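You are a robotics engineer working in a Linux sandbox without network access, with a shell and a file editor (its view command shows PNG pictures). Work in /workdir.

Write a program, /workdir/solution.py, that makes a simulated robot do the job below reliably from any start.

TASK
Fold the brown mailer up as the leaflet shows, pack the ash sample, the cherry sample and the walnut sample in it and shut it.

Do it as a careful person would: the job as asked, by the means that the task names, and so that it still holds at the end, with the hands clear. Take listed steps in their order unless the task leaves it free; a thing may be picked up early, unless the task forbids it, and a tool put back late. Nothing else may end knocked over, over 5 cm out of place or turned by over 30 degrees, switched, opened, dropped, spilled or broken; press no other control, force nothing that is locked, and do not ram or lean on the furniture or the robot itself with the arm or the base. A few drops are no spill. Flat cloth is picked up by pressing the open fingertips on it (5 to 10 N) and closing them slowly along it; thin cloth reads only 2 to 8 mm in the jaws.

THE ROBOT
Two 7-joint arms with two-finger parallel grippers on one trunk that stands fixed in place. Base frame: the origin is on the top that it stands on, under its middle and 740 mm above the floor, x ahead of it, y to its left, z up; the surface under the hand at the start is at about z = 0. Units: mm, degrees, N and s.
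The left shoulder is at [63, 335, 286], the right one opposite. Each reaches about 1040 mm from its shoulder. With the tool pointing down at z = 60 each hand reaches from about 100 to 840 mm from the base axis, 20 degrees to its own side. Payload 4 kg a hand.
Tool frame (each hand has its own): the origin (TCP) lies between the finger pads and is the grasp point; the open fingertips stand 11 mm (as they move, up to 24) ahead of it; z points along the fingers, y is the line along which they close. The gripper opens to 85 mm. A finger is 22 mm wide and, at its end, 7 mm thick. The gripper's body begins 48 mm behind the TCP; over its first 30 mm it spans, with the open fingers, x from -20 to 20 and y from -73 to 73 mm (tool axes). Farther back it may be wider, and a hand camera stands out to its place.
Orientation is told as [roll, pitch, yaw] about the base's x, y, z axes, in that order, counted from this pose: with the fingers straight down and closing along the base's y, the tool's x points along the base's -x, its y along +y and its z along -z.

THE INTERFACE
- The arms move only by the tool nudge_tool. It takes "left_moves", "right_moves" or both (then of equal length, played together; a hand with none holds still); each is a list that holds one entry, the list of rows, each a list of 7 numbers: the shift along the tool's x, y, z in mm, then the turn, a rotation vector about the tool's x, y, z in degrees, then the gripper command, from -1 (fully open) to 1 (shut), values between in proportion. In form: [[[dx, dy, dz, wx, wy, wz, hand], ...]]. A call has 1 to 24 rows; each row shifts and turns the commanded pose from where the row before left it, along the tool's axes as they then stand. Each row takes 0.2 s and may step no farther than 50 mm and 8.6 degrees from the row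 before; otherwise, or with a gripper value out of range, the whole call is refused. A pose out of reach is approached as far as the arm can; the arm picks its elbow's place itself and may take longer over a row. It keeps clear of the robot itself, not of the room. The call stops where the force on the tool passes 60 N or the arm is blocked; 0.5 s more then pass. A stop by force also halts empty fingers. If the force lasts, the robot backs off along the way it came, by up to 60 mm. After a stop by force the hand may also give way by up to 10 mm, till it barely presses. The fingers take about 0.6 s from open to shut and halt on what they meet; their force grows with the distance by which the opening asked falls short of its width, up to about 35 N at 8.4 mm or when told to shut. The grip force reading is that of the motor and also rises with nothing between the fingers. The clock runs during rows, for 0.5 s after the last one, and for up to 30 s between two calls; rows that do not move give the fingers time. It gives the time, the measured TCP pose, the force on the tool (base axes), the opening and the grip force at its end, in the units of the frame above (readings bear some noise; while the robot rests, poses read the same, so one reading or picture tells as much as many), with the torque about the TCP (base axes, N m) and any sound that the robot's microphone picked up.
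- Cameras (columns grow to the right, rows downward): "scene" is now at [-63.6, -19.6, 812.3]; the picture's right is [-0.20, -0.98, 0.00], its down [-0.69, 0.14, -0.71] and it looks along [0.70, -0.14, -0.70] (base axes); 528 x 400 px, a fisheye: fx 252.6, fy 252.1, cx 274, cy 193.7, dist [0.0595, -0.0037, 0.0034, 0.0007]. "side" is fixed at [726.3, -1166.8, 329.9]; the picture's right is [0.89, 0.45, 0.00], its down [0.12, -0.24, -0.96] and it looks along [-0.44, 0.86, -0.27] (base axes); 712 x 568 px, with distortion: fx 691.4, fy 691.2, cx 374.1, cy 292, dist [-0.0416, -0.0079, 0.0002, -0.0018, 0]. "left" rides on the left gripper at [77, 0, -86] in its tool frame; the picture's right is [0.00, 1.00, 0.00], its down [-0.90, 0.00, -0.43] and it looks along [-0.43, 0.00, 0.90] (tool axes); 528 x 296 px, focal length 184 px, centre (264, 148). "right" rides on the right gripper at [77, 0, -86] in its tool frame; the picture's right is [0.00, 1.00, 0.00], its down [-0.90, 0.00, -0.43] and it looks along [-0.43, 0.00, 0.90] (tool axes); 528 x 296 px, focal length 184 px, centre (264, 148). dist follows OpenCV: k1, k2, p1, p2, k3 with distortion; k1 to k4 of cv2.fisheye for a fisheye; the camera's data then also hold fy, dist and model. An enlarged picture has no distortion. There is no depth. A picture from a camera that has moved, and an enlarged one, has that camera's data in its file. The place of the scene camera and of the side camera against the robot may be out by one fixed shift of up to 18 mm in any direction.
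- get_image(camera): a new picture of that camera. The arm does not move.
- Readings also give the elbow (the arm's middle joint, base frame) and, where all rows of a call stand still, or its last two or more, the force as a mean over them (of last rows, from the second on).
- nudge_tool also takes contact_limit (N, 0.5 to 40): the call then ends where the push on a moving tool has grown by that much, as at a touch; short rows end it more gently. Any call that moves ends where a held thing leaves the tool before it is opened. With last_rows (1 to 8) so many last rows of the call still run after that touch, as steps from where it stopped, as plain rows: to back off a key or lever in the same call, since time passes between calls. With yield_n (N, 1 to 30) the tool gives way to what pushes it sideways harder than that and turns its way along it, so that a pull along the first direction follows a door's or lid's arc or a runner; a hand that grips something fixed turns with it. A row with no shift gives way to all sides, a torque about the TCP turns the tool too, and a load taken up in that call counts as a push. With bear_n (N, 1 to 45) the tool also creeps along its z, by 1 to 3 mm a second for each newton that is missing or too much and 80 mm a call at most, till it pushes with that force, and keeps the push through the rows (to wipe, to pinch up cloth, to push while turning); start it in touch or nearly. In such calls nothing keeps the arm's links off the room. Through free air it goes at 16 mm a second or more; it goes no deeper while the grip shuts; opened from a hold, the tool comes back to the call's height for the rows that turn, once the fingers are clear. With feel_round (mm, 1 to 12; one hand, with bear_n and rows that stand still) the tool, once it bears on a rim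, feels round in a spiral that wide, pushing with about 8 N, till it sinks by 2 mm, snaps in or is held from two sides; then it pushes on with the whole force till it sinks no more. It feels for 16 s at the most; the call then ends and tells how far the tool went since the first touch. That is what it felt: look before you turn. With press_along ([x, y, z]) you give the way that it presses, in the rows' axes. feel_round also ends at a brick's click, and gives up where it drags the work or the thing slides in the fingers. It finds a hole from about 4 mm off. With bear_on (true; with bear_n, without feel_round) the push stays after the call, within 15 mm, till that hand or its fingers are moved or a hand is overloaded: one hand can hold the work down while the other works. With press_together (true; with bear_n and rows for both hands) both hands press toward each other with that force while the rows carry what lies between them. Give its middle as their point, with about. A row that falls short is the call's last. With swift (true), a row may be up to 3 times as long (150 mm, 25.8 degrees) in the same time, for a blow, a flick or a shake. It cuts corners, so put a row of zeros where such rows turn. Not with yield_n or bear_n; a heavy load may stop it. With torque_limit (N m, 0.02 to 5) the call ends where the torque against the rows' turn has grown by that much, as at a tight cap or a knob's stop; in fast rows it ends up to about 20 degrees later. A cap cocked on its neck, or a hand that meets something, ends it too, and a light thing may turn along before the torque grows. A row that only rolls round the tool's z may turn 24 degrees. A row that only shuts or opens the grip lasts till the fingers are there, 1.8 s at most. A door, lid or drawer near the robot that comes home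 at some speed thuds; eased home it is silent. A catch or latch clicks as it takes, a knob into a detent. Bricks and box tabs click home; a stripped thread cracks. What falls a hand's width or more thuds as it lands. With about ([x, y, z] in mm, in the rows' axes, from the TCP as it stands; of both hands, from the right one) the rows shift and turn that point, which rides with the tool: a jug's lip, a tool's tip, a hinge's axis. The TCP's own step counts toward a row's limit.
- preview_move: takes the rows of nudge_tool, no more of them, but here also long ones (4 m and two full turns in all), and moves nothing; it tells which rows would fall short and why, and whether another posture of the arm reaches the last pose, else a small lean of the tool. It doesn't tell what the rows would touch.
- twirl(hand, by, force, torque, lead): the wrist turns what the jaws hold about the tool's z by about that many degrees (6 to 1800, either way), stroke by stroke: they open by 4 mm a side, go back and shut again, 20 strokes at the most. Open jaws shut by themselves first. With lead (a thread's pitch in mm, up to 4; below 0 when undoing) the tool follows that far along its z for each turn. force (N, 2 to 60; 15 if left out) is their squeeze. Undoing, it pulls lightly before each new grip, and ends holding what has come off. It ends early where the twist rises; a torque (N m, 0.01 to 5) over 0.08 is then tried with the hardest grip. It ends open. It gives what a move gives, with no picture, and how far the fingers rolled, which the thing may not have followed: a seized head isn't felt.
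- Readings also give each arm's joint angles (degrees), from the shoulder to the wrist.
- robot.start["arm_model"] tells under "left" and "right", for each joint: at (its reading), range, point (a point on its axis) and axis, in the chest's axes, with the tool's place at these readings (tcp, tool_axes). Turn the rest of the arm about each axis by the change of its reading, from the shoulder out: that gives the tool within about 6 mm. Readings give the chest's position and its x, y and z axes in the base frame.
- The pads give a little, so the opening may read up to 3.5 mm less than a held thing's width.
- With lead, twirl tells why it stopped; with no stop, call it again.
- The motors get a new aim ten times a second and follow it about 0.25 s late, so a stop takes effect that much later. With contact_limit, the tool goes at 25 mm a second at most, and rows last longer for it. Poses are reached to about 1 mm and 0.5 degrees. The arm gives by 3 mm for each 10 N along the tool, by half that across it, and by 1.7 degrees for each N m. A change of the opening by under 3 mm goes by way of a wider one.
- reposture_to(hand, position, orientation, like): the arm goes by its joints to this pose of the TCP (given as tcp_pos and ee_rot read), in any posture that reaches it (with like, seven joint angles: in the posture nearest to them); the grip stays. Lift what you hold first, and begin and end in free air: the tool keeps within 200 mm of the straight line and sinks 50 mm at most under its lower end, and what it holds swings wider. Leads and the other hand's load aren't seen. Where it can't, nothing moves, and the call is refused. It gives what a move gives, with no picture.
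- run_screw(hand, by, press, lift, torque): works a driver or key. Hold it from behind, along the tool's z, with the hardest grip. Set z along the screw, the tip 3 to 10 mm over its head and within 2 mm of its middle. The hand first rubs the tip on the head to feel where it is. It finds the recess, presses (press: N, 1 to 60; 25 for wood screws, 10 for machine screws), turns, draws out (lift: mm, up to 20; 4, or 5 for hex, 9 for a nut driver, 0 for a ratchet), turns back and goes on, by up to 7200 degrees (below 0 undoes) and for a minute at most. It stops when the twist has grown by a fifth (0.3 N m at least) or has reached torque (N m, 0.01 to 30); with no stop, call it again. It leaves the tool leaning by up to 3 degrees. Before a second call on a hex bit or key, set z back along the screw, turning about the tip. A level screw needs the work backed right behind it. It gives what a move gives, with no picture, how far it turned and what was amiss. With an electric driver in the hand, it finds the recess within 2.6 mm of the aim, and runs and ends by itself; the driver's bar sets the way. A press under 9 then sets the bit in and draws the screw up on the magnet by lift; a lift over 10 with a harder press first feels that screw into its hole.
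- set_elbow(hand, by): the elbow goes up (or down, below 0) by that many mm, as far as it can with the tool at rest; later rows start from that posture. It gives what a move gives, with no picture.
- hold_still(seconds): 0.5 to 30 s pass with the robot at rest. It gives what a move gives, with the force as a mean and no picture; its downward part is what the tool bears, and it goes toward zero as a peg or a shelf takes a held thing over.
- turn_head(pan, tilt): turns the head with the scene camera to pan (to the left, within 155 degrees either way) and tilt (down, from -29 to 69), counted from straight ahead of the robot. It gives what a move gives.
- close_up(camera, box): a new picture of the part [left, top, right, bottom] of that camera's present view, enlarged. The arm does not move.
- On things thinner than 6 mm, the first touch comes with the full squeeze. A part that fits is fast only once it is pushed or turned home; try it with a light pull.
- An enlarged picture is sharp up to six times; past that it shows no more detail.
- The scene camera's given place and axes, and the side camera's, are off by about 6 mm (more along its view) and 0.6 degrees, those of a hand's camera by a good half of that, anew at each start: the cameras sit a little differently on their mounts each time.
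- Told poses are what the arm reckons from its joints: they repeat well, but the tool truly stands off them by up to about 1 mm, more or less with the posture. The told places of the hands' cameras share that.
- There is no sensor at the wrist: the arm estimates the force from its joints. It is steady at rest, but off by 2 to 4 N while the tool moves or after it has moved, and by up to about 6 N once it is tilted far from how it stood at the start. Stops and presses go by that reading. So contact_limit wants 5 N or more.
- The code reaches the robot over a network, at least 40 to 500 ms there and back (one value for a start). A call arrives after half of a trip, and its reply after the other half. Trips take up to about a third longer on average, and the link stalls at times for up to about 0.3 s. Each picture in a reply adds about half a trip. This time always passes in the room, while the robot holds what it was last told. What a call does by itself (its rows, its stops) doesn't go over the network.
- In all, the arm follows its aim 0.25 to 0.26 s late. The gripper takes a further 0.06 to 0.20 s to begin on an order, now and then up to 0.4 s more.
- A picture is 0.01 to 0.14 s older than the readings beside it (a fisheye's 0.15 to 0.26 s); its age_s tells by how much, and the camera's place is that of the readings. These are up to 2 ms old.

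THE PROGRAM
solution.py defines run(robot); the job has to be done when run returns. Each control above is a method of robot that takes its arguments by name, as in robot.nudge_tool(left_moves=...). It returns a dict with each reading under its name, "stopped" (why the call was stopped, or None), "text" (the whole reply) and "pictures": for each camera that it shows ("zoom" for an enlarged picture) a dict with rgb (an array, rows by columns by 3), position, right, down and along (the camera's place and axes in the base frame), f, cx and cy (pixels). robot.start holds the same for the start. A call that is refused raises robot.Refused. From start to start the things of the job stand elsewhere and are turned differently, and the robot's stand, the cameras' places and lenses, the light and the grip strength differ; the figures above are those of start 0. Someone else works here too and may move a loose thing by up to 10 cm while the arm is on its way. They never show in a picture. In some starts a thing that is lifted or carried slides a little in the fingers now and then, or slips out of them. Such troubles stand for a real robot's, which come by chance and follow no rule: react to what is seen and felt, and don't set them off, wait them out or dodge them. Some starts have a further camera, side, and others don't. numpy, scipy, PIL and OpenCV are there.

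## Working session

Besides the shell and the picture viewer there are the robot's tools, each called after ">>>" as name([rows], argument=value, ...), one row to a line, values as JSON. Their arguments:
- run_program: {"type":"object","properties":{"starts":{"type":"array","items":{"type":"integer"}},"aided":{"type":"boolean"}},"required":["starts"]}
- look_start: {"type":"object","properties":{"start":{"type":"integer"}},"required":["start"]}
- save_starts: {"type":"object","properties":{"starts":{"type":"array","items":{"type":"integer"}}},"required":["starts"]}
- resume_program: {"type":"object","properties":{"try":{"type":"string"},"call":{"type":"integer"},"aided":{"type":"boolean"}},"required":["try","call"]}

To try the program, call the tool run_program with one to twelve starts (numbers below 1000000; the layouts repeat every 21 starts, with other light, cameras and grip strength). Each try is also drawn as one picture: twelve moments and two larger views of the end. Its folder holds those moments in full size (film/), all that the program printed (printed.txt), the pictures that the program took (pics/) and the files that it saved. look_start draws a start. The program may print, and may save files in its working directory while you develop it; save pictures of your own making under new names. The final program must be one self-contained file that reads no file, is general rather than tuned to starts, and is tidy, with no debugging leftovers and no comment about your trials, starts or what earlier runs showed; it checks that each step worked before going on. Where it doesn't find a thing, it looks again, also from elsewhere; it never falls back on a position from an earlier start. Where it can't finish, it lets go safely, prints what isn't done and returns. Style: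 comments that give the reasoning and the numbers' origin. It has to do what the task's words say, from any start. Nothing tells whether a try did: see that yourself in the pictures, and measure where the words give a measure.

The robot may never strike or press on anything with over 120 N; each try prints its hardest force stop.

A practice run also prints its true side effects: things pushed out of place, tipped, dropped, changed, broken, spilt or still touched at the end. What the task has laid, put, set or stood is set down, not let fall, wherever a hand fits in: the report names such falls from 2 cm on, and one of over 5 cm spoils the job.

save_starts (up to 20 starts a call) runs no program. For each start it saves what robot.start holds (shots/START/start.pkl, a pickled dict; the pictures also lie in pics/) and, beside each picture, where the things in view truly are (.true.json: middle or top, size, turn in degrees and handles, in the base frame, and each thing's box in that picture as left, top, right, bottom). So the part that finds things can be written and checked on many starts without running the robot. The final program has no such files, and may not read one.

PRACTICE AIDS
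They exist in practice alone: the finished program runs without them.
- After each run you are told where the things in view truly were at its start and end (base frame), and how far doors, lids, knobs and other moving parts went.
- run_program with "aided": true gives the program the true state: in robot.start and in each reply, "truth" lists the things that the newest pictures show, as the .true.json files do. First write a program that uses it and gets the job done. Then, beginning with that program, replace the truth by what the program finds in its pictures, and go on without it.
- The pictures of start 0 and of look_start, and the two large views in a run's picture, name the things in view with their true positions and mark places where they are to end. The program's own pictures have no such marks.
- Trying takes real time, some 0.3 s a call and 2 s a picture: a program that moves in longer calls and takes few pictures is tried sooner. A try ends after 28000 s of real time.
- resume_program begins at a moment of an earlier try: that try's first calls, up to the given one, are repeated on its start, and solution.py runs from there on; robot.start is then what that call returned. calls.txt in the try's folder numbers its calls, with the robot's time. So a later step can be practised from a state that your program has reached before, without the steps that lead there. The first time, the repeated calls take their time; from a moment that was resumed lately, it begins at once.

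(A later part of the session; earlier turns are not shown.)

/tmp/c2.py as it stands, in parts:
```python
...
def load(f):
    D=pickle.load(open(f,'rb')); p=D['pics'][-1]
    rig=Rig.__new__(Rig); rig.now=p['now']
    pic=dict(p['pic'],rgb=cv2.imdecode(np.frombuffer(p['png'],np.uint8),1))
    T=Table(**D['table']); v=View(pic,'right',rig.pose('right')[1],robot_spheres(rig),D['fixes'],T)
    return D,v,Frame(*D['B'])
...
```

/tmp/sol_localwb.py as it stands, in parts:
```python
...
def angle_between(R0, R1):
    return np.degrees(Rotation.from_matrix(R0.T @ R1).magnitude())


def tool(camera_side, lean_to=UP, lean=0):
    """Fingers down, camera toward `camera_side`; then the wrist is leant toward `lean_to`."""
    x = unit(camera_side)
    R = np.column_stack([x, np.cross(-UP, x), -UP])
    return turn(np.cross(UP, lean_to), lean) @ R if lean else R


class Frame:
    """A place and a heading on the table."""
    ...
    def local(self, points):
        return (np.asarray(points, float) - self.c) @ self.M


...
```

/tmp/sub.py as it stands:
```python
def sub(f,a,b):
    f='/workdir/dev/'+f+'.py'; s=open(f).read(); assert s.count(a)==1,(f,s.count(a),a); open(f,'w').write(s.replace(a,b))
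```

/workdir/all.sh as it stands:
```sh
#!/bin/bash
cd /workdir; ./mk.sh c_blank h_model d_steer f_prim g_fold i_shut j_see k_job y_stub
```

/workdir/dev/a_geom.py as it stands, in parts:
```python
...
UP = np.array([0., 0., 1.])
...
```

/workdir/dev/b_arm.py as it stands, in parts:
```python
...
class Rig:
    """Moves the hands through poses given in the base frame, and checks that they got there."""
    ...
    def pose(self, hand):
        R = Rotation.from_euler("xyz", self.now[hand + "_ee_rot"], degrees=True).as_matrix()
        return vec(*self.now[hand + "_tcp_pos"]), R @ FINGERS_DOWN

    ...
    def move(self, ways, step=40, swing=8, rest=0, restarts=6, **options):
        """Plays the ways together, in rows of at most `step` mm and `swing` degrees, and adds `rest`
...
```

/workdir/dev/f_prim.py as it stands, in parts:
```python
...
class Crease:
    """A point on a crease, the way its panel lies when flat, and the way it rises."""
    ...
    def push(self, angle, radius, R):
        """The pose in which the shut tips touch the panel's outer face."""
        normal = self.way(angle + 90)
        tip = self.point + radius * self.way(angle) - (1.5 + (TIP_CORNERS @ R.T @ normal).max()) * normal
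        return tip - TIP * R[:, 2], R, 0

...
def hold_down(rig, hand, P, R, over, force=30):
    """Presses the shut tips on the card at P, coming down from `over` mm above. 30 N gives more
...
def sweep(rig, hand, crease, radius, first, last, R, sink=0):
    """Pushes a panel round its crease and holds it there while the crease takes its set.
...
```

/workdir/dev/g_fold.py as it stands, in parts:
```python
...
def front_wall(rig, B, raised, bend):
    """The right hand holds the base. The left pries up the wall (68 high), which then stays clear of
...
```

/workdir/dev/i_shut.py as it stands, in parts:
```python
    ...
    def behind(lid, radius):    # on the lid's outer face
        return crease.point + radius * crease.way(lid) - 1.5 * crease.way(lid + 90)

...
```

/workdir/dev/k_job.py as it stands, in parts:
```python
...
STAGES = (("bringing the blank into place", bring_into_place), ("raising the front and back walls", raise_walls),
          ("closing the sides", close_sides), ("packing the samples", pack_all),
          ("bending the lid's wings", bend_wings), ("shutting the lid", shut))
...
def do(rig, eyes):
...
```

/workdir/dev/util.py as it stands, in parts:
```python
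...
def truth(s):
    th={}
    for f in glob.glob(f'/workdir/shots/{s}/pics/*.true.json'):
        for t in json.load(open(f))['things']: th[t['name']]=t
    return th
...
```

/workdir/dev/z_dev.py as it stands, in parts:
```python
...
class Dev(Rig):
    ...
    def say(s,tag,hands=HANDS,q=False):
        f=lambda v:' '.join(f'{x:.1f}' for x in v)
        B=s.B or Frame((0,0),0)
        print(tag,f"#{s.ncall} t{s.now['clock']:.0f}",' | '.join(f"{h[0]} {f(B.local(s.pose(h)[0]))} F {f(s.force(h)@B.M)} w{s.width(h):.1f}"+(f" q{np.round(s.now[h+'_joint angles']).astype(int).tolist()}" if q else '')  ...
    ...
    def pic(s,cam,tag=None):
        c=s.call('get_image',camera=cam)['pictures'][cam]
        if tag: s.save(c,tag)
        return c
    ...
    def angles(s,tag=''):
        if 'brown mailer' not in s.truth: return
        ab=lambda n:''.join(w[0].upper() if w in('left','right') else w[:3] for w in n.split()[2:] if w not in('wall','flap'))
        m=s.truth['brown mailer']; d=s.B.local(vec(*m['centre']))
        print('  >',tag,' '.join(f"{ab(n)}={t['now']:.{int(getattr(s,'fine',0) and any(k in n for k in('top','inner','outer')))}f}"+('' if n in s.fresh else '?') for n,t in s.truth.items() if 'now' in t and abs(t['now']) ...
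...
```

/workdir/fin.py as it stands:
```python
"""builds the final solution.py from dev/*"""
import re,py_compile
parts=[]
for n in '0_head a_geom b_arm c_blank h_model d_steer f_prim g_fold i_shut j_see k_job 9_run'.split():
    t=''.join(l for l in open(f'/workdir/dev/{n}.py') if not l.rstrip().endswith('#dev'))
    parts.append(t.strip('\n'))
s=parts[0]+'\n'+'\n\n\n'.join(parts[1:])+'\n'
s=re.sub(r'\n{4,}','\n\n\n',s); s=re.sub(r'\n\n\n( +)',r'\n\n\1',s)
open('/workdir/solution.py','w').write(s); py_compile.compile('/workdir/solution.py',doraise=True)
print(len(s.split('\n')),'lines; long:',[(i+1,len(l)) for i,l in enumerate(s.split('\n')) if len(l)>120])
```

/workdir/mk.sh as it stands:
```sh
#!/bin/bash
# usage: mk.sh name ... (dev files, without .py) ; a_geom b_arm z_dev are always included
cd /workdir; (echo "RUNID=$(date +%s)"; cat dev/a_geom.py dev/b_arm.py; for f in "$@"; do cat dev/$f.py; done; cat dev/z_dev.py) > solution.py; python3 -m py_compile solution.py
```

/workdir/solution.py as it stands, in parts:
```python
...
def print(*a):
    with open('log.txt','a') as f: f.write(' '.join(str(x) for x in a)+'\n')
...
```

```bash
cd /workdir; ls runs/072_start165/pics | head -8; python3 - <<'E'
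import glob,cv2,numpy as np,json
fs=sorted(glob.glob('/workdir/runs/072_start165/pics/*.png'))[:4]
print(fs)
cv2.imwrite('/tmp/c.png',np.hstack([cv2.resize(cv2.imread(f),(528,330)) for f in fs[:3]]))
E
diff <(sed -n '/^def front_wall/,/^def back_wall/p' runs/070_start165/solution.py) <(sed -n '/^def front_wall/,/^def back_wall/p' solution.py); sed -n 156,175p runs/070_start165/calls.txt; sed -n 156,180p runs/072_start165/calls.txt
```

```text
184_right.json
184_right.png
185_left.json
185_left.png
186_right.json
186_right.png
188_scene.json
188_scene.png
['/workdir/runs/072_start165/pics/184_right.png', '/workdir/runs/072_start165/pics/185_left.png', '/workdir/runs/072_start165/pics/186_right.png', '/workdir/runs/072_start165/pics/188_scene.png']
1c1
< def front_wall(rig, B, raised):
---
> def front_wall(rig, B, raised, bend):
3,4c3,4
<     the table, and sweeps it over from behind. B is the mailer's frame, here and below;
<     `raised` is the wall's angle, which a try before may have left."""
---
>     the table, and sweeps it over from behind to the angle `bend`. B is the mailer's frame, here
>     and below; `raised` is the wall's angle, which a try before may have left."""
15c15
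<     sweep(rig, hand, crease, 52, 25, 146, R)
---
>     sweep(rig, hand, crease, 52, 25, bend, R)
18c18
<     rig.move({hand: [crease.push(a, 56, R) for a in range(135, 65, -13)] + [(B(55, -110, 130), R)]})
---
>     rig.move({hand: [crease.push(a, 56, R) for a in np.linspace(bend - 11, 70, 6)] + [(B(55, -110, 130), R)]})
156 207.7 s get_image
157 209.7 s nudge_tool
158 211.4 s nudge_tool
159 212.6 s nudge_tool
160 214.0 s nudge_tool
161 215.4 s nudge_tool
162 219.0 s nudge_tool
163 219.8 s nudge_tool
164 220.5 s nudge_tool
165 230.1 s hold_still
166 232.4 s nudge_tool
167 233.2 s nudge_tool
168 234.2 s nudge_tool
169 234.3 s close_up
170 234.5 s get_image
171 234.6 s get_image
172 236.4 s nudge_tool
173 238.0 s nudge_tool
174 239.2 s nudge_tool
175 240.6 s nudge_tool
156 207.7 s get_image
157 207.8 s get_image
158 207.9 s get_image
159 209.0 s turn_head
160 209.1 s get_image
161 210.6 s nudge_tool
162 212.2 s nudge_tool
163 213.4 s nudge_tool
164 214.8 s nudge_tool
165 216.1 s nudge_tool
166 219.7 s nudge_tool
167 220.5 s nudge_tool
168 230.1 s hold_still
169 233.0 s nudge_tool
170 233.8 s nudge_tool
171 234.8 s nudge_tool
172 234.9 s close_up
173 235.0 s get_image
174 235.2 s get_image
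175 237.8 s nudge_tool
176 242.2 s nudge_tool
177 243.4 s nudge_tool
178 244.7 s nudge_tool
179 246.3 s nudge_tool
180 247.9 s nudge_tool
```

View /tmp/c.png

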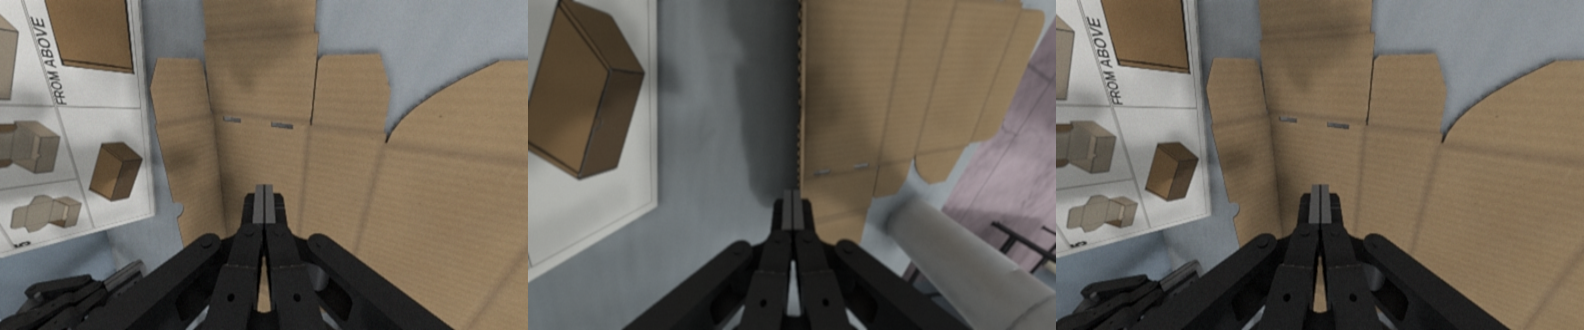

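```bash
cd /workdir; cat > /tmp/c9.py <<'E'
import sys; sys.path.insert(0,'/tmp')
from c2 import *
for f in ['070_start165/v024','070_start165/v025','070_start165/v026','070_start165/v027','072_start165/v001','071_start8/v015','071_start165/v022','070_start172/v016']:
    g=glob.glob('runs/'+f+'*')
    if not g: continue
    D=pickle.load(open(g[0],'rb')); rig=Rig.__new__(Rig); rig.now=D['pics'][-1]['now']; B=Frame(*D['B'])
    p,R=rig.pose('left'); print(g[0][5:],B.local(p),angle_between(R,tool(-B.U,-B.V,15)).round(1),np.round(rig.now['left_joint angles']),rig.now['left_elbow'],D['angles'].get('front'))
E
python3 /tmp/c9.py
```

```text
070_start165/v024_mailer.pkl [ -69.34 -121.94  102.7 ] 9.0 [ 51.  59.  -3.  49.  -3.  70. -23.] [289.8, 54.0, 505.0] 21.92369428823185
070_start165/v025_mailer.pkl [  52.82 -112.43  131.7 ] 0.5 [ 48.  41. -10.  84.  -9.  49. -21.] [247.9, 130.2, 605.0] 68.59743471038962
070_start165/v026_mailer.pkl [  54.38 -111.65  131.7 ] 0.2 [ 48.  41. -10.  84. -10.  49. -21.] [244.9, 129.9, 606.0] 70.48202381417379
070_start165/v027_mailer.pkl [  54.33 -111.32  131.9 ] 0.2 [ 49.  40.  -9.  84. -10.  49. -21.] [245.1, 129.0, 606.0] 69.89837096750773
072_start165/v001_mailer.pkl [  54.67 -110.66  129.8 ] 0.3 [ 48.  41.  -9.  84. -10.  49. -21.] [245.9, 128.2, 605.0] 85.74620072702325
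071_start8/v015_mailer.pkl [  52.89 -111.49  130.2 ] 0.6 [ 47.  41. -10.  83. -10.  50. -18.] [251.9, 130.0, 602.0] 85.40584670772475
071_start165/v022_mailer.pkl [-51.71 -24.08  27.2 ] 90.0 [  65.   67.   17.   46.  -26.   64. -113.] [228.1, -20.1, 448.1] 79.37529762200157
070_start172/v016_mailer.pkl [  53.3  -111.24  130.8 ] 0.4 [ 48.  41.  -9.  83. -10.  50. -19.] [249.9, 128.8, 603.0] 86.12080131009091
```

```bash
cd /workdir; python3 - <<'E'
import sys; sys.path.insert(0,'/tmp')
from sub import sub
sub('y_stub','''    globals()['STAGES']=STAGES[1:3]
    do(b,e)''','''    B=e.B; b.move({"right": [(B(-75, 120, 110), tool(-B.U), 0)]}); hold_down(b, "right", B(-75, 52, 3), tool(-B.U, B.V, 24), 70)
    for r,dz,slow in ((56,2,0),(50,2,0),(56,4,1),(50,4,0),(46,0,0),(56,0,0),(61,0,0),(50,-2,0)):
        crease, R = Crease(B(55, -61.5, 1.5)+dz*UP, -B.V), tool(-B.U, -B.V, 15)
        b.move({'left': [(B(55, -150, 105), R, 0), crease.push(20, 82, R)]})
        sweep(b, 'left', Crease(B(55, -61.5, 1.5), -B.V), 52, 25, 146, R)
        way=[crease.push(a, r, R) for a in range(135,65,-13)]
        if slow:
            for w in way: b.move({'left':[w]}); b.say('  back',['left']); b.pic('left'); print(b.truth['brown mailer front wall']['now'])
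            way=[]
        b.move({'left': way + [(B(55, -110, 130), R)]}); b.pic('left'); b.pic('right'); print('RESULT',r,dz,b.truth['brown mailer front wall']['now'])''')
E
./all.sh
```

```text
(no output)
```

>>> resume_program(try="070_start165", call=156, aided=true)

```text
start 165: the program ran to its end; ended at 364 s after 76 calls; force stops 0; side effects: sample box is still touched; picture: runs/073_start165/film.png
truly, at the start (base frame, mm): brown mailer middle [241.0, -414.0, 2.0], turned -35.0 degrees; ash sample middle [375.0, -664.0, 8.0], turned 127.0 degrees; brown mailer inside top [243.0, -411.0, 3.0], turned -35.0 degrees; cherry sample middle [552.0, -578.0, 8.0], turned 98.0 degrees; walnut sample middle [621.0, -485.0, 8.0], turned 121.0 degrees; leaflet middle [570.0, -111.0, 133.0], turned -44.0 degrees; brown mailer right back ear middle [400.0, -410.0, 2.0], turned to 0.0 degrees (shut 90.0, open 0.0); brown mailer right outer wall middle [354.0, -494.0, 2.0], turned to 0.0 degrees (shut 90.0, open 0.0); brown mailer right wall top middle [385.0, -516.0, 2.0], turned to 0.0 degrees (shut 90.0, open 0.0); brown mailer right lid wing middle [447.0, -326.0, 2.0], turned to 0.0 degrees (shut 90.0, open 0.0); brown mailer right inner wall middle [415.0, -537.0, 2.0], turned to 0.0 degrees (shut 90.0, open 0.0); brown mailer back wall middle [296.0, -336.0, 2.0], turned to -0.0 degrees (shut 90.0, open 0.0); brown mailer lid middle [350.0, -259.0, 2.0], turned to -0.0 degrees (shut 90.0, open 0.0); brown mailer right front ear middle [291.0, -565.0, 2.0], turned to -0.0 degrees (shut 90.0, open 0.0); brown mailer tuck flap middle [403.0, -184.0, 2.0], turned to -0.0 degrees (shut 90.0, open 0.0); brown mailer front wall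 middle [186.0, -493.0, 2.0], turned to 0.0 degrees (shut 90.0, open 0.0)
truly, at the end (base frame, mm): brown mailer middle [328.0, -297.0, 2.0], turned 153.0 degrees; ash sample middle [394.0, -678.0, 8.0], turned -135.0 degrees; brown mailer inside top [326.0, -300.0, 3.0], turned 153.0 degrees; cherry sample middle [549.0, -579.0, 8.0], turned -135.0 degrees; walnut sample middle [642.0, -501.0, 8.0], turned -135.0 degrees; brown mailer left back ear middle [398.0, -439.0, 2.0], turned to 0.2 degrees (shut 90.0, open 0.0); brown mailer back wall middle [284.0, -383.0, 2.0], turned to 0.1 degrees (shut 90.0, open 0.0); brown mailer left outer wall middle [451.0, -360.0, 2.0], turned to 0.2 degrees (shut 90.0, open 0.0); brown mailer front wall middle [357.0, -240.0, 36.0], turned to 85.3 degrees (shut 90.0, open 0.0); brown mailer left wall top middle [484.0, -377.0, 2.0], turned to 0.1 degrees (shut 90.0, open 0.0); brown mailer right front ear middle [246.0, -178.0, 34.0], turned to -8.2 degrees (shut 90.0, open 0.0); brown mailer left front ear middle [472.0, -294.0, 34.0], turned to -8.2 degrees (shut 90.0, open 0.0); brown mailer left lid wing middle [346.0, -521.0, 2.0], turned to 0.0 degrees (shut 90.0, open 0.0); brown mailer lid middle [241.0, -466.0, 2.0], turned to -0.1 degrees (shut 90.0, open 0.0); brown mailer left inner wall middle [517.0, -394.0, 2.0], turned to 0.0 degrees (shut 90.0, open 0.0); brown mailer right outer wall middle [205.0, -234.0, 2.0], turned to 0.0 degrees (shut 90.0, open 0.0)
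truly, parts that move: brown mailer right back ear turns from 90 (shut) to 0 (open) degrees: 0 at the start, 0 to 0 on the way, 0 at the end; brown mailer right outer wall turns from 90 (shut) to 0 (open) degrees: 0 at the start, 0 to 0 on the way, 0 at the end; brown mailer right wall top turns from 90 (shut) to 0 (open) degrees: 0 at the start, 0 to 0 on the way, -0 at the end; brown mailer right lid wing turns from 90 (shut) to 0 (open) degrees: 0 at the start, 0 to 0 on the way, 0 at the end; brown mailer right inner wall turns from 90 (shut) to 0 (open) degrees: 0 at the start, 0 to 0 on the way, 0 at the end; brown mailer back wall turns from 90 (shut) to 0 (open) degrees: -0 at the start, -0 to 0.1 on the way, 0.1 at the end; brown mailer lid turns from 90 (shut) to 0 (open) degrees: -0 at the start, -0.2 to -0 on the way, -0.1 at the end; brown mailer right front ear turns from 90 (shut) to 0 (open) degrees: -0 at the start, -19.1 to -0 on the way, -8.2 at the end
```

```bash
cd /workdir; grep -v short runs/073_start165/log.txt | cut -c1-170 | head -50
```

```text
press jolts 0 #8 t215 r -74.8 60.9 24.8 F 1.7 0.8 28.6 w0.0
RESULT 56 2 70.1
table {'leaflet': 232, 'end': 904} fixes {'scene': [-2.3, -4.7, -1.3, 0.3, 0.3, 0.2], 'left': [1.3, -0.0, -2.0, -0.6, 0.0, 0.1], 'right': [-2.7, -0.5, 1.9, 0.0, -0.1, -0.
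RESULT 50 2 85.3
table {'leaflet': 232, 'end': 904} fixes {'scene': [-2.3, -4.7, -1.3, 0.3, 0.3, 0.2], 'left': [1.3, -0.0, -2.0, -0.6, 0.0, 0.1], 'right': [-2.7, -0.5, 1.9, 0.0, -0.1, -0.
  back #27 t267 l 54.9 -31.9 71.8 F -1.4 -1.2 -0.4 w0.0
129.3
  back #29 t268 l 55.7 -43.6 78.3 F 1.2 -1.8 -0.8 w0.0
117.1
  back #31 t269 l 55.1 -57.4 84.2 F -1.5 -0.2 0.2 w0.0
103.5
  back #33 t270 l 54.5 -72.6 85.4 F -1.3 -0.3 1.0 w0.0
90.1
  back #35 t270 l 55.5 -87.5 82.1 F -0.8 -0.2 -0.2 w0.0
85.3
  back #37 t272 l 55.0 -100.8 75.9 F -0.6 0.6 0.5 w0.0
85.3
RESULT 56 4 85.3
table {'leaflet': 232, 'end': 904} fixes {'scene': [-2.3, -4.7, -1.3, 0.3, 0.3, 0.2], 'left': [1.3, -0.0, -2.0, -0.6, 0.0, 0.1], 'right': [-2.7, -0.5, 1.9, 0.0, -0.1, -0.
RESULT 50 4 85.3
table {'leaflet': 232, 'end': 904} fixes {'scene': [-2.3, -4.7, -1.3, 0.3, 0.3, 0.2], 'left': [1.3, -0.0, -2.0, -0.6, 0.0, 0.1], 'right': [-2.7, -0.5, 1.9, 0.0, -0.1, -0.
RESULT 46 0 85.3
table {'leaflet': 232, 'end': 904} fixes {'scene': [-2.3, -4.7, -1.3, 0.3, 0.3, 0.2], 'left': [1.3, -0.0, -2.0, -0.6, 0.0, 0.1], 'right': [-2.7, -0.5, 1.9, 0.0, -0.1, -0.
RESULT 56 0 85.3
table {'leaflet': 232, 'end': 904} fixes {'scene': [-2.3, -4.7, -1.3, 0.3, 0.3, 0.2], 'left': [1.3, -0.0, -2.0, -0.6, 0.0, 0.1], 'right': [-2.7, -0.5, 1.9, 0.0, -0.1, -0.
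RESULT 61 0 85.3
table {'leaflet': 232, 'end': 904} fixes {'scene': [-2.3, -4.7, -1.3, 0.3, 0.3, 0.2], 'left': [1.3, -0.0, -2.0, -0.6, 0.0, 0.1], 'right': [-2.7, -0.5, 1.9, 0.0, -0.1, -0.
RESULT 50 -2 85.3
table {'leaflet': 232, 'end': 904} fixes {'scene': [-2.3, -4.7, -1.3, 0.3, 0.3, 0.2], 'left': [1.3, -0.0, -2.0, -0.6, 0.0, 0.1], 'right': [-2.7, -0.5, 1.9, 0.0, -0.1, -0.
```

```bash
cd /workdir; cp /tmp/y_stub_plain.py dev/y_stub.py; python3 - <<'E'
import sys; sys.path.insert(0,'/tmp')
from sub import sub
sub('g_fold','def front_wall(rig, B, raised, bend):','def front_wall(rig, B, raised):')
sub('g_fold','''    the table, and sweeps it over from behind to the angle `bend`. B is the mailer's frame, here
    and below; `raised` is the wall's angle, which a try before may have left."""''','''    the table, and sweeps it over from behind. B is the mailer's frame, here and below;
    `raised` is the wall's angle, which a try before may have left."""''')
sub('g_fold','52, 25, bend, R)','52, 25, 146, R)')
sub('g_fold','crease.push(a, 56, R) for a in np.linspace(bend - 11, 70, 6)] + [(B(55','crease.push(a, 48, R) for a in range(135, 65, -13)] + [(B(55')
sub('g_fold','''    # The tips go back along the arc: lifted straight, they would drag the wall with them.
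''','''    # The tips go back along the arc: lifted straight, they would drag the wall with them. And they
    # keep well below its edge, which would catch in the step on the finger's back, 10 from the end.
''')
sub('k_job','''    bends = iter((146, 146, 155, 163, 163))    # a wall that keeps springing back too far is bent farther

''','')
sub('k_job','eyes.angles.get("front", 0), next(bends))','eyes.angles.get("front", 0))')
E
sed -n 70,200p dev/g_fold.py; sed -n 90,220p dev/i_shut.py
```

```text
def ear(rig, hand, B, side, end):
    """Turns in the ear of the back (end 1) or front wall (-1) on that side (1 or -1 along u)."""
    out, inward = side * B.U, -end * B.V
    lk = lambda t: rig.look(t, at=(side * 110, 0, 60), half=190) #dev
    name = ("back ear" if end > 0 else "front ear", side); rig.expect([name]) #dev
    crease = Crease(B(side * 100, end * 62.3, 32), out, inward)

    def R(a):    # leant out over the side, and turned so that hand and camera miss the lid and the walls
        slant = np.interp(a, (50, 150), (5, 38 if end > 0 else 17))
        way = out * cos(slant) + inward * sin(slant)
        roll = 0 if end > 0 else np.interp(a, (20, 110), (0, 90))
        return tool(turn(UP, -side * roll) @ way, way, np.interp(a, (100, 150), (44, 36)))

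    def fork(a, r):    # the open fingers astride the ear, the outer pad on it
        across = R(0)[:, 1] * np.sign(R(0)[:, 1] @ inward)
        pad = crease.point + r * crease.way(a) + (max(a, 0) / 7 - 15) * UP
        return pad + 23 * across - ahead(50) * R(0)[:, 2], R(0), 50

    def outside(pose, far, up=0):
        return (pose[0] + far * out + up * UP, *pose[1:])

    # An ear may stand out by 30 degrees. The fork catches it wherever it is and gives it a first
    # bend, which makes room for the shut tips behind it.
    rig.move({hand: [outside(fork(-47, 56), 75, 30), outside(fork(-47, 56), 40), fork(-47, 56)]})
    rig.move({hand: [fork(a, 46) for a in range(-30, 61, 15)]}, rest=5)
    behind = crease.push(0, 48, R(0))
    rig.move({hand: [fork(35, 48), outside(fork(20, 48), 50), outside(behind, 45), behind]})
    lk('behind') #dev
    at = sweep(rig, hand, crease, 44, 10, 154, R, sink=14)
    lk('ear') #dev
    rig.move({hand: [at(a) for a in range(140, 70, -13)] + [outside(at(75), 85, 20)]})
    rig.expect(angles={name: 90}) #dev
    lk('free') #dev


def on_side(raised, curled, reach):
    """(inward, up) of the point on the inner wall's outer face that lies `reach` from its crease,
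    while the outer wall is `raised` and the two creases of the top are `curled` in all."""
    parts = ((69.2, raised), (7.2, raised + curled / 2), (reach, raised + curled), (1.5, raised + curled - 90))
    return vec(0, 1.5) + sum(length * vec(-cos(a), sin(a)) for length, a in parts)


def side_wall(rig, hand, B, side):
    """Raises a side wall outside the ears and rolls its inner half over them. The hand is left
    astride the ears, with one pad on the outer wall and one on the inner."""
    out, camera_side = side * B.U, -B.V
    lk = lambda t: rig.look(t, at=(side * 110, 0, 60), half=170) #dev
    rig.expect([(n,side) for n in('outer','top','inner')]) #dev
    if hand in rig.busy:    # still astride the ears from a try before
        lift_off(rig, hand, 60)
    at, top = pry(rig, hand, Crease(B(side * 175.8, 0, 1.5), out), 69, camera_side, 72, squeeze=8)
    rig.move({hand: [at(32, top), at(90, top)]})
    lk('pried') #dev

    def outer(point, lean, opening=50):    # the outer pad at (inward from the side's crease, up)
        return pad_at(B(side * (103 - point[0]), 0, point[1]), out, camera_side, lean, opening)

    def inner(point, lean, opening=50):    # the inner pad there
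        return outer(point - opening * vec(cos(lean), sin(lean)), lean, opening)

    # From under the pried-up end, the outer pad raises the whole side and gives its creases a set.
    rig.move({hand: [outer((-165, 45), 30), outer((-150, 14), 34)]})
    curl = [outer(on_side(raised, 40 + .73 * raised, 31), 36 - raised / 4) for raised in np.linspace(10, 76, 9)]
    rig.move({hand: [outer((-112, 14), 36)] + curl}, step=20, rest=10)
    lk('scooped') #dev
    # Then both fingers go behind it: the inner one rolls the top over, the outer one keeps the wall up.
    rig.move({hand: curl[:2:-1] + [outer((-85, 80), 20), outer((-85, 135), 20),
                                   inner((-115, 145), 25), inner((-100, 84), 38)]})
    lk('outside') #dev
    rig.move({hand: [inner(on_side(raised, raised + 10, 31), 42) for raised in range(25, 76, 10)]}, step=15)
    lk('up') #dev
    for way in ([(82, 92, 49), (90, 100, 46)], [(90, 115, 44), (90, 130, 43), (90, 145, 41)]):
        poses = []
        for raised, curled, height in way:    # height: of the outer pad on the wall
            low = vec(-1.5 - height * cos(raised), height)
            across = on_side(raised, curled, 31) - low
            poses.append(outer(low, heading(across), np.linalg.norm(across)))
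        rig.move({hand: poses}, step=10, swing=5)
        lk(f'roll{curled}'); rig.say('roll', [hand]) #dev
    rig.busy.add(hand)
    rig.expect(angles={(n,side):90 for n in('outer','top','inner')}) #dev


RIDGE = 8    # the height of the fingertips, astride a side wall, at which the palm meets its ridge


def lock_side(rig, hand, B, side):
    """Pinches the double wall shut and presses it down till its tabs click into the base.
    While the wall bears a load, the tabs drag on the base and stop short of the slots (u 95 to 99.5)."""
    def lk(t): rig.say(t+' g%.0f'%rig.now[hand+'_gripper_force'],[hand]); rig.look(t,at=(side*90,0,60),half=150) #dev
    rig.expect([(n,side) for n in('outer','top','inner','front ear','back ear')]) #dev
    heard = rig.heard

    def astride(z, inner, outer=104.5, lean=28, v=-22):
        """The pads at those u. Leant by 28 degrees, the palm meets the ridge before the tips meet the base."""
        R = tool(-B.V, B.V, lean)
        return B(side * (inner + outer) / 2, v, z + 11 * sin(lean)) - ahead(outer - inner) * R[:, 2], R, outer - inner

    def bear(z, shift, inner, outer, force, drag, clicks):
        """Goes down and sideways in short steps, till the palm bears `force` and the hand pulls
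        outward with `drag`, or more than so many clicks have been heard. The arm alone takes
        3.3 N a mm along the tool and twice that across it; with the card's give, 2.5 and 4."""
        for _ in range(8):
            F = rig.force(hand)
            give = np.linalg.norm(rig.pose(hand)[0] - rig.aim[hand][0])
            if rig.heard > clicks or F[2] > force - 2.5 or give > 30:
                break
            z -= min((force - F[2]) / 2.5, 6)
            shift += np.clip((side * F @ B.U - drag) / 4, -3, 3)
            try:
                rig.move({hand: [astride(z, inner + shift, outer + shift)]}, step=3, rest=2)
            except Trouble:    # stopped by its own force: this push has gone far enough
                return RIDGE, shift
            lk('bear z%.0f s%.0f' % (z, shift)) #dev
        return z, shift

    rig.move({hand: [astride(42, 68.5, lean=6, v=-3), astride(36, 63.5), astride(16, 62.5)]}, step=6, swing=4)
    pinch = [astride(15, 68), astride(14, 80), astride(13, 90), astride(12, 101, 101), astride(6, 101, 101)]
    rig.move({hand: pinch}, step=2, rest=3)
    lk('pinch') #dev
    for attempt, opening in enumerate((0, 0, 7, 0, 8.5, 0)):
        if attempt % 2 == 0 and rig.heard == heard:    # a first press sets the ridge's creases square
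            rig.move({hand: [astride(4, 88, 102), astride(3, 76), astride(2, 71, 99)]}, step=2, rest=2)
            z, shift = bear(2, 0, 71, 99, 33, 12, heard)
            rig.call("hold_still", seconds=2)
            lk('set') #dev
        if rig.heard > heard:
            break
        # Unloaded and pinched, the tabs hop over the slots; a looser pinch puts them farther in.
        # Then comes the press, a little harder each time but short of the arm's 60 N stop.
        rig.move({hand: [astride(10, 91, 107)] + [astride(10, 99 - opening / 2, 99 + opening / 2)] * 4}, step=4, rest=2)
    return Crease(B(0, 67.5, 70.5), B.V)


def twist(rig, hand, at, path):
    """Pinches a flap and turns it through the path; `at` gives the pose for (depth, *a path's entry)."""
    rig.move({hand: [(*at(-45, *path[0]), 60), at(-10, *path[0]), at(30, *path[0])]}, step=30)
    rig.grip(hand, 0)
    rig.say('pinched', [hand]); rig.look('pinched', at=(0, 100, 130), half=200) #dev
    for a, b in zip(path, path[1:]):
        rig.move({hand: [at(30, *angles) for angles in np.linspace(a, b, 8)[1:]]}, step=20, rest=4)
        rig.say('twisted', [hand]); rig.look('twisted', at=(0, 100, 130), half=200) #dev
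    rig.grip(hand, 45)
    rig.move({hand: [at(-25, *path[-1])]})


def start_wing(rig, hand, B, side, lid):
    """Gives a wing its first 50 degrees by pinching and twisting it. A mere push would only swing
    the lid, whose own crease is no stiffer. `lid` is the lid's angle above the table."""
    crease = lid_crease(B)
    rig.expect([('wing', side)]) #dev

    def at(depth, lid, bend):
        up, wing = crease.way(lid), side * B.U * cos(bend) + crease.way(lid + 90) * sin(bend)
        x, z = wing * cos(24) - up * sin(24), -up * cos(24) - wing * sin(24)
        edge = crease.point + side * 91.3 * B.U + 98 * up + 44 * wing
        return edge + (depth - TIP) * z, np.column_stack([x, np.cross(z, x), z])

    twist(rig, hand, at, [(lid, 0), (min(lid, 56), 100), (min(lid, 56), 62)])


def wing(rig, hand, B, side, lid, share):
    """Bends a wing on to 153 degrees, so that it stays square to the lid and will pass inside the
    wall. One finger backs the lid while the other rolls the wing round; for that the hand must turn
    by 48 degrees against the box. With `share` 1 the holding hand turns the box instead, where the
    working arm's reach does not allow it. Returns the box's frame afterwards."""
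    holder = HANDS[hand == "left"]
    grip, axes = B.local(rig.aim[holder][0]), B.M.T @ rig.aim[holder][1]
    lk = lambda t: (rig.say(t), rig.look(t, at=(side * 60, 70, 130), half=170)) #dev
    rig.expect([('wing', side)]) #dev

    def frame(slant):
        yaw = B.yaw + side * share * (slant - 40)
        return Frame(B(side * 91.3, 67.5) - turn(UP, yaw) @ vec(side * 91.3, 67.5, 0), yaw)

    def at(lid, bend, slant):    # slant: of the fingers' closing line against the lid's plane
        F = frame(slant)
        out, crease = side * F.U, lid_crease(F)
        across = out * cos(slant) - F.V * sin(slant)
        way = out * sin(slant) + F.V * cos(slant)
        R = tool(way, way, 42)
        aside, forward = 45 * vec(cos(bend), sin(bend)) + 1.5 * vec(sin(bend), -cos(bend))
        opening = (forward + 1.5) / sin(slant)
        behind = (crease.point + 70 * crease.way(lid) - 1.5 * crease.way(lid + 90)
                  + (91.3 + aside - opening * cos(slant)) * out)
        return behind + opening / 2 * across - R @ vec(-10, 0, ahead(opening)), R, opening

    def play(steps, **options):
        ways = {hand: [at(*step) for step in steps]}
        if share:
            ways[holder] = [(frame(step[2]).out(grip), frame(step[2]).M @ axes) for step in steps]
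        rig.move(ways, **options)
        rig.expect(box=frame(steps[-1][2])) #dev

    first, out = at(lid - 14, 48, 40), side * B.U
    rig.move({hand: [(first[0] + 85 * out + 90 * UP, *first[1:]), (first[0] + 70 * out, *first[1:]), first]})
    lk('under') #dev
    rig.expect([('wing', side), 'lid', 'tuck']) #dev
    play([(a, 48, 40) for a in np.linspace(lid - 14, 90, 6)[1:]], step=16)    # the lid is stood upright
    lk('up') #dev
    rig.expect([('wing', side), 'lid'], angles={'lid': 5}) #dev
    roll = [(90, 65, 45), (90, 78, 50), (90, 90, 55), (90, 105, 62), (90, 120, 70), (90, 137, 79), (90, 153, 88)]
    play(roll, step=10, swing=4)
    lk('rolled') #dev
    rig.call("hold_still", seconds=SETTING_TIME)
    play(roll[-2:1:-1] + [(90, 72, 47), (70, 65, 45), (50, 55, 45)], step=14, swing=5)
    rig.expect(angles={'lid': -10, ('wing', side): 90}) #dev
    rig.by(hand, 90 * side * frame(45).U + 20 * UP)
    if share:
        rig.by(hand, 60 * UP)
    lk('free') #dev
    return frame(45)


def bend_tuck(rig, hand, B, lid, tuck):
    """Twists the tuck flap to 102 degrees; it keeps about 55, enough for a finger to curl it further."""
    crease = lid_crease(B)
    rig.expect(['tuck', 'lid', ('wing', 1), ('wing', -1)]) #dev

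    def at(depth, lid, tuck):
        return (crease.point - 15 * B.U + 119.6 * crease.way(lid) + (61 - depth + TIP) * crease.way(lid + tuck),
                tool(-B.U, -B.V, lid + tuck - 90))

    twist(rig, hand, at, [(lid, tuck), (30, 102), (55, 58)])
    rig.expect(angles={'tuck': 56}) #dev


def shut_lid(rig, hand, B, lid):
    """One pad pushes the lid forward by its tuck flap. From 140 degrees on the open fingers span lid
    and flap: the front one curls the flap past square, for its edge to enter behind the front wall,
    while the other takes the lid down. Last, the lid is held just past level till it stays."""
    crease = Crease(lid_crease(B).point - 15 * B.U, B.V)
    lk = lambda t: (rig.say(t, [hand]), rig.look(t, at=(0, 20, 100), half=170)) #dev
    rig.expect(['tuck', 'lid', ('wing', 1), ('wing', -1)]) #dev

    def behind(lid, radius):    # on the lid's outer face
        return crease.point + radius * crease.way(lid) - 1.5 * crease.way(lid + 90)

    def on_tuck(lid, tuck):    # on the flap's outer face; the lid is 119.6 long
        return crease.point + 119.6 * crease.way(lid) + 44 * crease.way(lid + tuck) - 1.5 * crease.way(lid + tuck + 90)

    def push(lid, tuck, opening=85):
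        return pad_at(on_tuck(lid, tuck), -B.V, -B.U, 0, opening)

    def span(lid, front):
        across = behind(lid, 62) - front
        return pad_at(front, -B.V, -B.U, np.degrees(np.arctan2(across[2], across @ B.V)), np.linalg.norm(across))

    first = push(lid - 14, 53)
    rig.move({hand: [(rig.aim[hand][0] + 20 * UP, *first[1:]), (first[0] + 80 * UP, *first[1:]), first]})
    lk('behind') #dev
    rig.move({hand: [push(a, np.interp(a, (60, 120), (53, 64))) for a in np.linspace(lid - 14, 120, 8)[1:]]}, step=22)
    lk('forward') #dev
    rig.move({hand: [push(129, 76), push(136, 90, 80), span(142, on_tuck(142, 102))]}, step=7, swing=3)
    lk('curled') #dev
    rig.move({hand: [span(149, on_tuck(149, 104))]}, step=4, swing=3)
    lk('entering') #dev
    rig.move({hand: [span(157, on_tuck(157, 100))]}, step=4, swing=3)
    lk('entered') #dev
    rig.move({hand: [span(a, B(-15, -58, 77)) for a in (164, 170)]}, step=4, swing=3)
    lk('in') #dev
    press = [pad_at(behind(a, 62), B.V, -B.U, lean, 85) for a, lean in ((170, -4), (182, 2))]
```

```bash
cd /workdir; ./all.sh; python3 dry.py 17 2>&1 | tail -3; python3 fin.py; wc solution.py; grep -n -iE "dev|truth|start [0-9]|TODO|debug" solution.py | head; python3 -m pyflakes solution.py 2>&1 | head
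```

```text
ok
calls 273 clock 555 elbow s max 328
1889 lines; long: []
 1888 12991 93076 solution.py
python3.13: No module named pyflakes
```

>>> run_program(starts=[200,201,202,203,204,205,206,207,208,209,210,211])

```text
start 200: the program ran to its end; ended at 875 s after 488 calls; force stops 1, the hardest at 60 N; side effects: none; picture: runs/074_start200/film.png
truly, at the start (base frame, mm): brown mailer middle [277.0, -393.0, 2.0], turned -52.0 degrees; ash sample middle [683.0, -525.0, 8.0], turned -151.0 degrees; brown mailer inside top [280.0, -390.0, 3.0], turned -52.0 degrees; cherry sample middle [585.0, -438.0, 8.0], turned 93.0 degrees; walnut sample middle [429.0, -671.0, 8.0], turned -97.0 degrees; brown mailer right wall top middle [385.0, -531.0, 2.0], turned to 0.0 degrees (shut 90.0, open 0.0); brown mailer right inner wall middle [408.0, -561.0, 2.0], turned to 0.0 degrees (shut 90.0, open 0.0); brown mailer right outer wall middle [362.0, -502.0, 2.0], turned to 0.0 degrees (shut 90.0, open 0.0); brown mailer right back ear middle [430.0, -435.0, 2.0], turned to 0.0 degrees (shut 90.0, open 0.0); brown mailer right front ear middle [281.0, -552.0, 2.0], turned to -0.0 degrees (shut 90.0, open 0.0); brown mailer left lid wing middle [355.0, -182.0, 2.0], turned to 0.0 degrees (shut 90.0, open 0.0); brown mailer right lid wing middle [500.0, -368.0, 2.0], turned to 0.0 degrees (shut 90.0, open 0.0); brown mailer back wall middle [353.0, -334.0, 2.0], turned to -0.0 degrees (shut 90.0, open 0.0); leaflet middle [628.0, -149.0, 133.0], turned -42.0 degrees; brown mailer front wall middle [202.0, -452.0, 2.0], turned to 0.0 degrees (shut 90.0, open 0.0); brown mailer tuck flap middle [499.0, -220.0, 2.0], turned to -0.0 degrees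 (shut 90.0, open 0.0)
truly, at the end (base frame, mm): brown mailer middle [461.0, -421.0, 2.0], turned 90.0 degrees; ash sample middle [455.0, -366.0, 11.0], turned 179.0 degrees; brown mailer inside top [457.0, -421.0, 3.0], turned 90.0 degrees; cherry sample middle [455.0, -478.0, 11.0], turned -180.0 degrees; walnut sample middle [455.0, -422.0, 11.0], turned 0.0 degrees; brown mailer right wall top middle [462.0, -321.0, 71.0], turned to 80.9 degrees (shut 90.0, open 0.0); brown mailer lid middle [454.0, -421.0, 68.0], turned to 96.8 degrees (shut 90.0, open 0.0); brown mailer right outer wall middle [462.0, -318.0, 36.0], turned to 89.6 degrees (shut 90.0, open 0.0); brown mailer right front ear middle [499.0, -322.0, 37.0], turned to 89.5 degrees (shut 90.0, open 0.0); brown mailer right inner wall middle [462.0, -325.0, 38.0], turned to 98.5 degrees (shut 90.0, open 0.0); brown mailer right lid wing middle [454.0, -329.0, 42.0], turned to 89.7 degrees (shut 90.0, open 0.0); brown mailer right back ear middle [425.0, -321.0, 37.0], turned to 89.5 degrees (shut 90.0, open 0.0); brown mailer left wall top middle [460.0, -522.0, 71.0], turned to 86.9 degrees (shut 90.0, open 0.0); leaflet middle [628.0, -149.0, 133.0], turned -42.0 degrees; brown mailer tuck flap middle [517.0, -422.0, 35.0], turned to 82.1 degrees (shut 90.0, open 0.0); brown mailer front wall middle [526.0, -422.0, 36.0], turned to 84.7 degrees (shut 90.0, open 0.0)
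truly, parts that move: brown mailer right wall top turns from 90 (shut) to 0 (open) degrees: 0 at the start, -0.1 to 91.2 on the way, 80.9 at the end; brown mailer right inner wall turns from 90 (shut) to 0 (open) degrees: 0 at the start, -0.1 to 132.4 on the way, 98.5 at the end; brown mailer right outer wall turns from 90 (shut) to 0 (open) degrees: 0 at the start, 0 to 90.6 on the way, 89.6 at the end; brown mailer right back ear turns from 90 (shut) to 0 (open) degrees: 0 at the start, -42.8 to 153 on the way, 89.5 at the end; brown mailer right front ear turns from 90 (shut) to 0 (open) degrees: -0 at the start, -23.4 to 155 on the way, 89.5 at the end; brown mailer left lid wing turns from 90 (shut) to 0 (open) degrees: 0 at the start, 0 to 151.5 on the way, 89.2 at the end; brown mailer right lid wing turns from 90 (shut) to 0 (open) degrees: 0 at the start, -0.4 to 151 on the way, 89.7 at the end; brown mailer back wall turns from 90 (shut) to 0 (open) degrees: -0 at the start, -0 to 150.7 on the way, 85.4 at the end
The mailer is folded, packed and shut.

start 201: the program ran to its end; ended at 1051 s after 496 calls; force stops 0; side effects: none; picture: runs/074_start201/film.png
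truly, at the start (base frame, mm): brown mailer middle [266.0, -427.0, 2.0], turned -40.0 degrees; ash sample middle [477.0, -697.0, 8.0], turned -18.0 degrees; brown mailer inside top [268.0, -424.0, 3.0], turned -40.0 degrees; cherry sample middle [539.0, -580.0, 8.0], turned 66.0 degrees; walnut sample middle [555.0, -421.0, 8.0], turned 25.0 degrees; leaflet middle [535.0, -64.0, 133.0], turned -47.0 degrees; brown mailer right inner wall middle [429.0, -564.0, 2.0], turned to 0.0 degrees (shut 90.0, open 0.0); brown mailer right wall top middle [401.0, -540.0, 2.0], turned to 0.0 degrees (shut 90.0, open 0.0); brown mailer right outer wall middle [372.0, -516.0, 2.0], turned to 0.0 degrees (shut 90.0, open 0.0); brown mailer left lid wing middle [298.0, -205.0, 2.0], turned to 0.0 degrees (shut 90.0, open 0.0); brown mailer right front ear middle [303.0, -582.0, 2.0], turned to -0.0 degrees (shut 90.0, open 0.0); brown mailer tuck flap middle [446.0, -212.0, 2.0], turned to -0.0 degrees (shut 90.0, open 0.0); brown mailer right back ear middle [424.0, -436.0, 2.0], turned to 0.0 degrees (shut 90.0, open 0.0); brown mailer lid middle [388.0, -281.0, 2.0], turned to -0.0 degrees (shut 90.0, open 0.0); brown mailer left back ear middle [228.0, -273.0, 2.0], turned to 0.0 degrees (shut 90.0, open 0.0); brown mailer front wall middle [204.0, -501.0, 2.0], turned to 0.0 degrees (shut 90.0, open 0.0)
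truly, at the end (base frame, mm): brown mailer middle [461.0, -423.0, 2.0], turned 89.0 degrees; ash sample middle [454.0, -367.0, 11.0], turned -1.0 degrees; brown mailer inside top [457.0, -423.0, 3.0], turned 89.0 degrees; cherry sample middle [455.0, -474.0, 11.0], turned 178.0 degrees; walnut sample middle [454.0, -423.0, 11.0], turned -1.0 degrees; brown mailer right wall top middle [463.0, -323.0, 71.0], turned to 86.8 degrees (shut 90.0, open 0.0); brown mailer lid middle [453.0, -423.0, 68.0], turned to 97.2 degrees (shut 90.0, open 0.0); brown mailer right outer wall middle [463.0, -319.0, 36.0], turned to 89.6 degrees (shut 90.0, open 0.0); brown mailer right front ear middle [500.0, -324.0, 37.0], turned to 89.5 degrees (shut 90.0, open 0.0); brown mailer right inner wall middle [463.0, -327.0, 37.0], turned to 92.6 degrees (shut 90.0, open 0.0); brown mailer right lid wing middle [454.0, -331.0, 42.0], turned to 90.4 degrees (shut 90.0, open 0.0); brown mailer right back ear middle [426.0, -322.0, 37.0], turned to 89.5 degrees (shut 90.0, open 0.0); brown mailer left wall top middle [459.0, -523.0, 71.0], turned to 83.5 degrees (shut 90.0, open 0.0); leaflet middle [535.0, -64.0, 133.0], turned -47.0 degrees; brown mailer tuck flap middle [516.0, -424.0, 35.0], turned to 81.6 degrees (shut 90.0, open 0.0); brown mailer front wall middle [526.0, -424.0, 36.0], turned to 84.5 degrees (shut 90.0, open 0.0)
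truly, parts that move: brown mailer right inner wall turns from 90 (shut) to 0 (open) degrees: 0 at the start, -0.1 to 130.6 on the way, 92.6 at the end; brown mailer right wall top turns from 90 (shut) to 0 (open) degrees: 0 at the start, -0.1 to 90.8 on the way, 86.8 at the end; brown mailer right outer wall turns from 90 (shut) to 0 (open) degrees: 0 at the start, 0 to 90.7 on the way, 89.6 at the end; brown mailer left lid wing turns from 90 (shut) to 0 (open) degrees: 0 at the start, 0 to 151.1 on the way, 89.6 at the end; brown mailer right front ear turns from 90 (shut) to 0 (open) degrees: -0 at the start, -18.7 to 150.7 on the way, 89.5 at the end; brown mailer tuck flap turns from 90 (shut) to 0 (open) degrees: -0 at the start, -0 to 101 on the way, 81.6 at the end; brown mailer right back ear turns from 90 (shut) to 0 (open) degrees: 0 at the start, -49.1 to 155.2 on the way, 89.5 at the end; brown mailer lid turns from 90 (shut) to 0 (open) degrees: -0 at the start, -75 to 97.2 on the way, 97.2 at the end
The mailer is folded, packed and shut.

start 202: the program ran to its end; ended at 882 s after 492 calls; force stops 0; side effects: none; picture: runs/074_start202/film.png
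truly, at the start (base frame, mm): brown mailer middle [208.0, -481.0, 2.0], turned -43.0 degrees; ash sample middle [659.0, -436.0, 8.0], turned 161.0 degrees; brown mailer inside top [210.0, -479.0, 3.0], turned -43.0 degrees; cherry sample middle [504.0, -452.0, 8.0], turned 78.0 degrees; walnut sample middle [475.0, -675.0, 8.0], turned -133.0 degrees; leaflet middle [568.0, -108.0, 133.0], turned -42.0 degrees; brown mailer right back ear middle [366.0, -498.0, 2.0], turned to 0.0 degrees (shut 90.0, open 0.0); brown mailer right outer wall middle [309.0, -575.0, 2.0], turned to 0.0 degrees (shut 90.0, open 0.0); brown mailer right lid wing middle [424.0, -421.0, 2.0], turned to 0.0 degrees (shut 90.0, open 0.0); brown mailer right wall top middle [337.0, -600.0, 2.0], turned to 0.0 degrees (shut 90.0, open 0.0); brown mailer right inner wall middle [365.0, -626.0, 2.0], turned to 0.0 degrees (shut 90.0, open 0.0); brown mailer back wall middle [273.0, -411.0, 2.0], turned to -0.0 degrees (shut 90.0, open 0.0); brown mailer lid middle [337.0, -341.0, 2.0], turned to -0.0 degrees (shut 90.0, open 0.0); brown mailer right front ear middle [238.0, -637.0, 2.0], turned to -0.0 degrees (shut 90.0, open 0.0); brown mailer tuck flap middle [398.0, -274.0, 2.0], turned to -0.0 degrees (shut 90.0, open 0.0); brown mailer front wall middle [143.0, -552.0, 2.0], turned to 0.0 degrees (shut 90.0, open 0.0)
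truly, at the end (base frame, mm): brown mailer middle [460.0, -427.0, 2.0], turned 89.0 degrees; ash sample middle [455.0, -372.0, 11.0], turned 179.0 degrees; brown mailer inside top [456.0, -427.0, 3.0], turned 89.0 degrees; cherry sample middle [454.0, -483.0, 11.0], turned 178.0 degrees; walnut sample middle [458.0, -427.0, 11.0], turned 179.0 degrees; brown mailer right wall top middle [463.0, -326.0, 71.0], turned to 86.7 degrees (shut 90.0, open 0.0); brown mailer lid middle [455.0, -426.0, 68.0], turned to 95.7 degrees (shut 90.0, open 0.0); leaflet middle [568.0, -108.0, 133.0], turned -42.0 degrees; brown mailer right outer wall middle [463.0, -323.0, 36.0], turned to 89.6 degrees (shut 90.0, open 0.0); brown mailer right front ear middle [500.0, -327.0, 37.0], turned to 89.5 degrees (shut 90.0, open 0.0); brown mailer right inner wall middle [462.0, -330.0, 37.0], turned to 92.7 degrees (shut 90.0, open 0.0); brown mailer right lid wing middle [456.0, -335.0, 42.0], turned to 90.7 degrees (shut 90.0, open 0.0); brown mailer right back ear middle [427.0, -326.0, 36.0], turned to 89.5 degrees (shut 90.0, open 0.0); brown mailer left wall top middle [458.0, -527.0, 71.0], turned to 84.8 degrees (shut 90.0, open 0.0); brown mailer tuck flap middle [517.0, -428.0, 35.0], turned to 83.3 degrees (shut 90.0, open 0.0); brown mailer front wall middle [525.0, -428.0, 36.0], turned to 84.7 degrees (shut 90.0, open 0.0)
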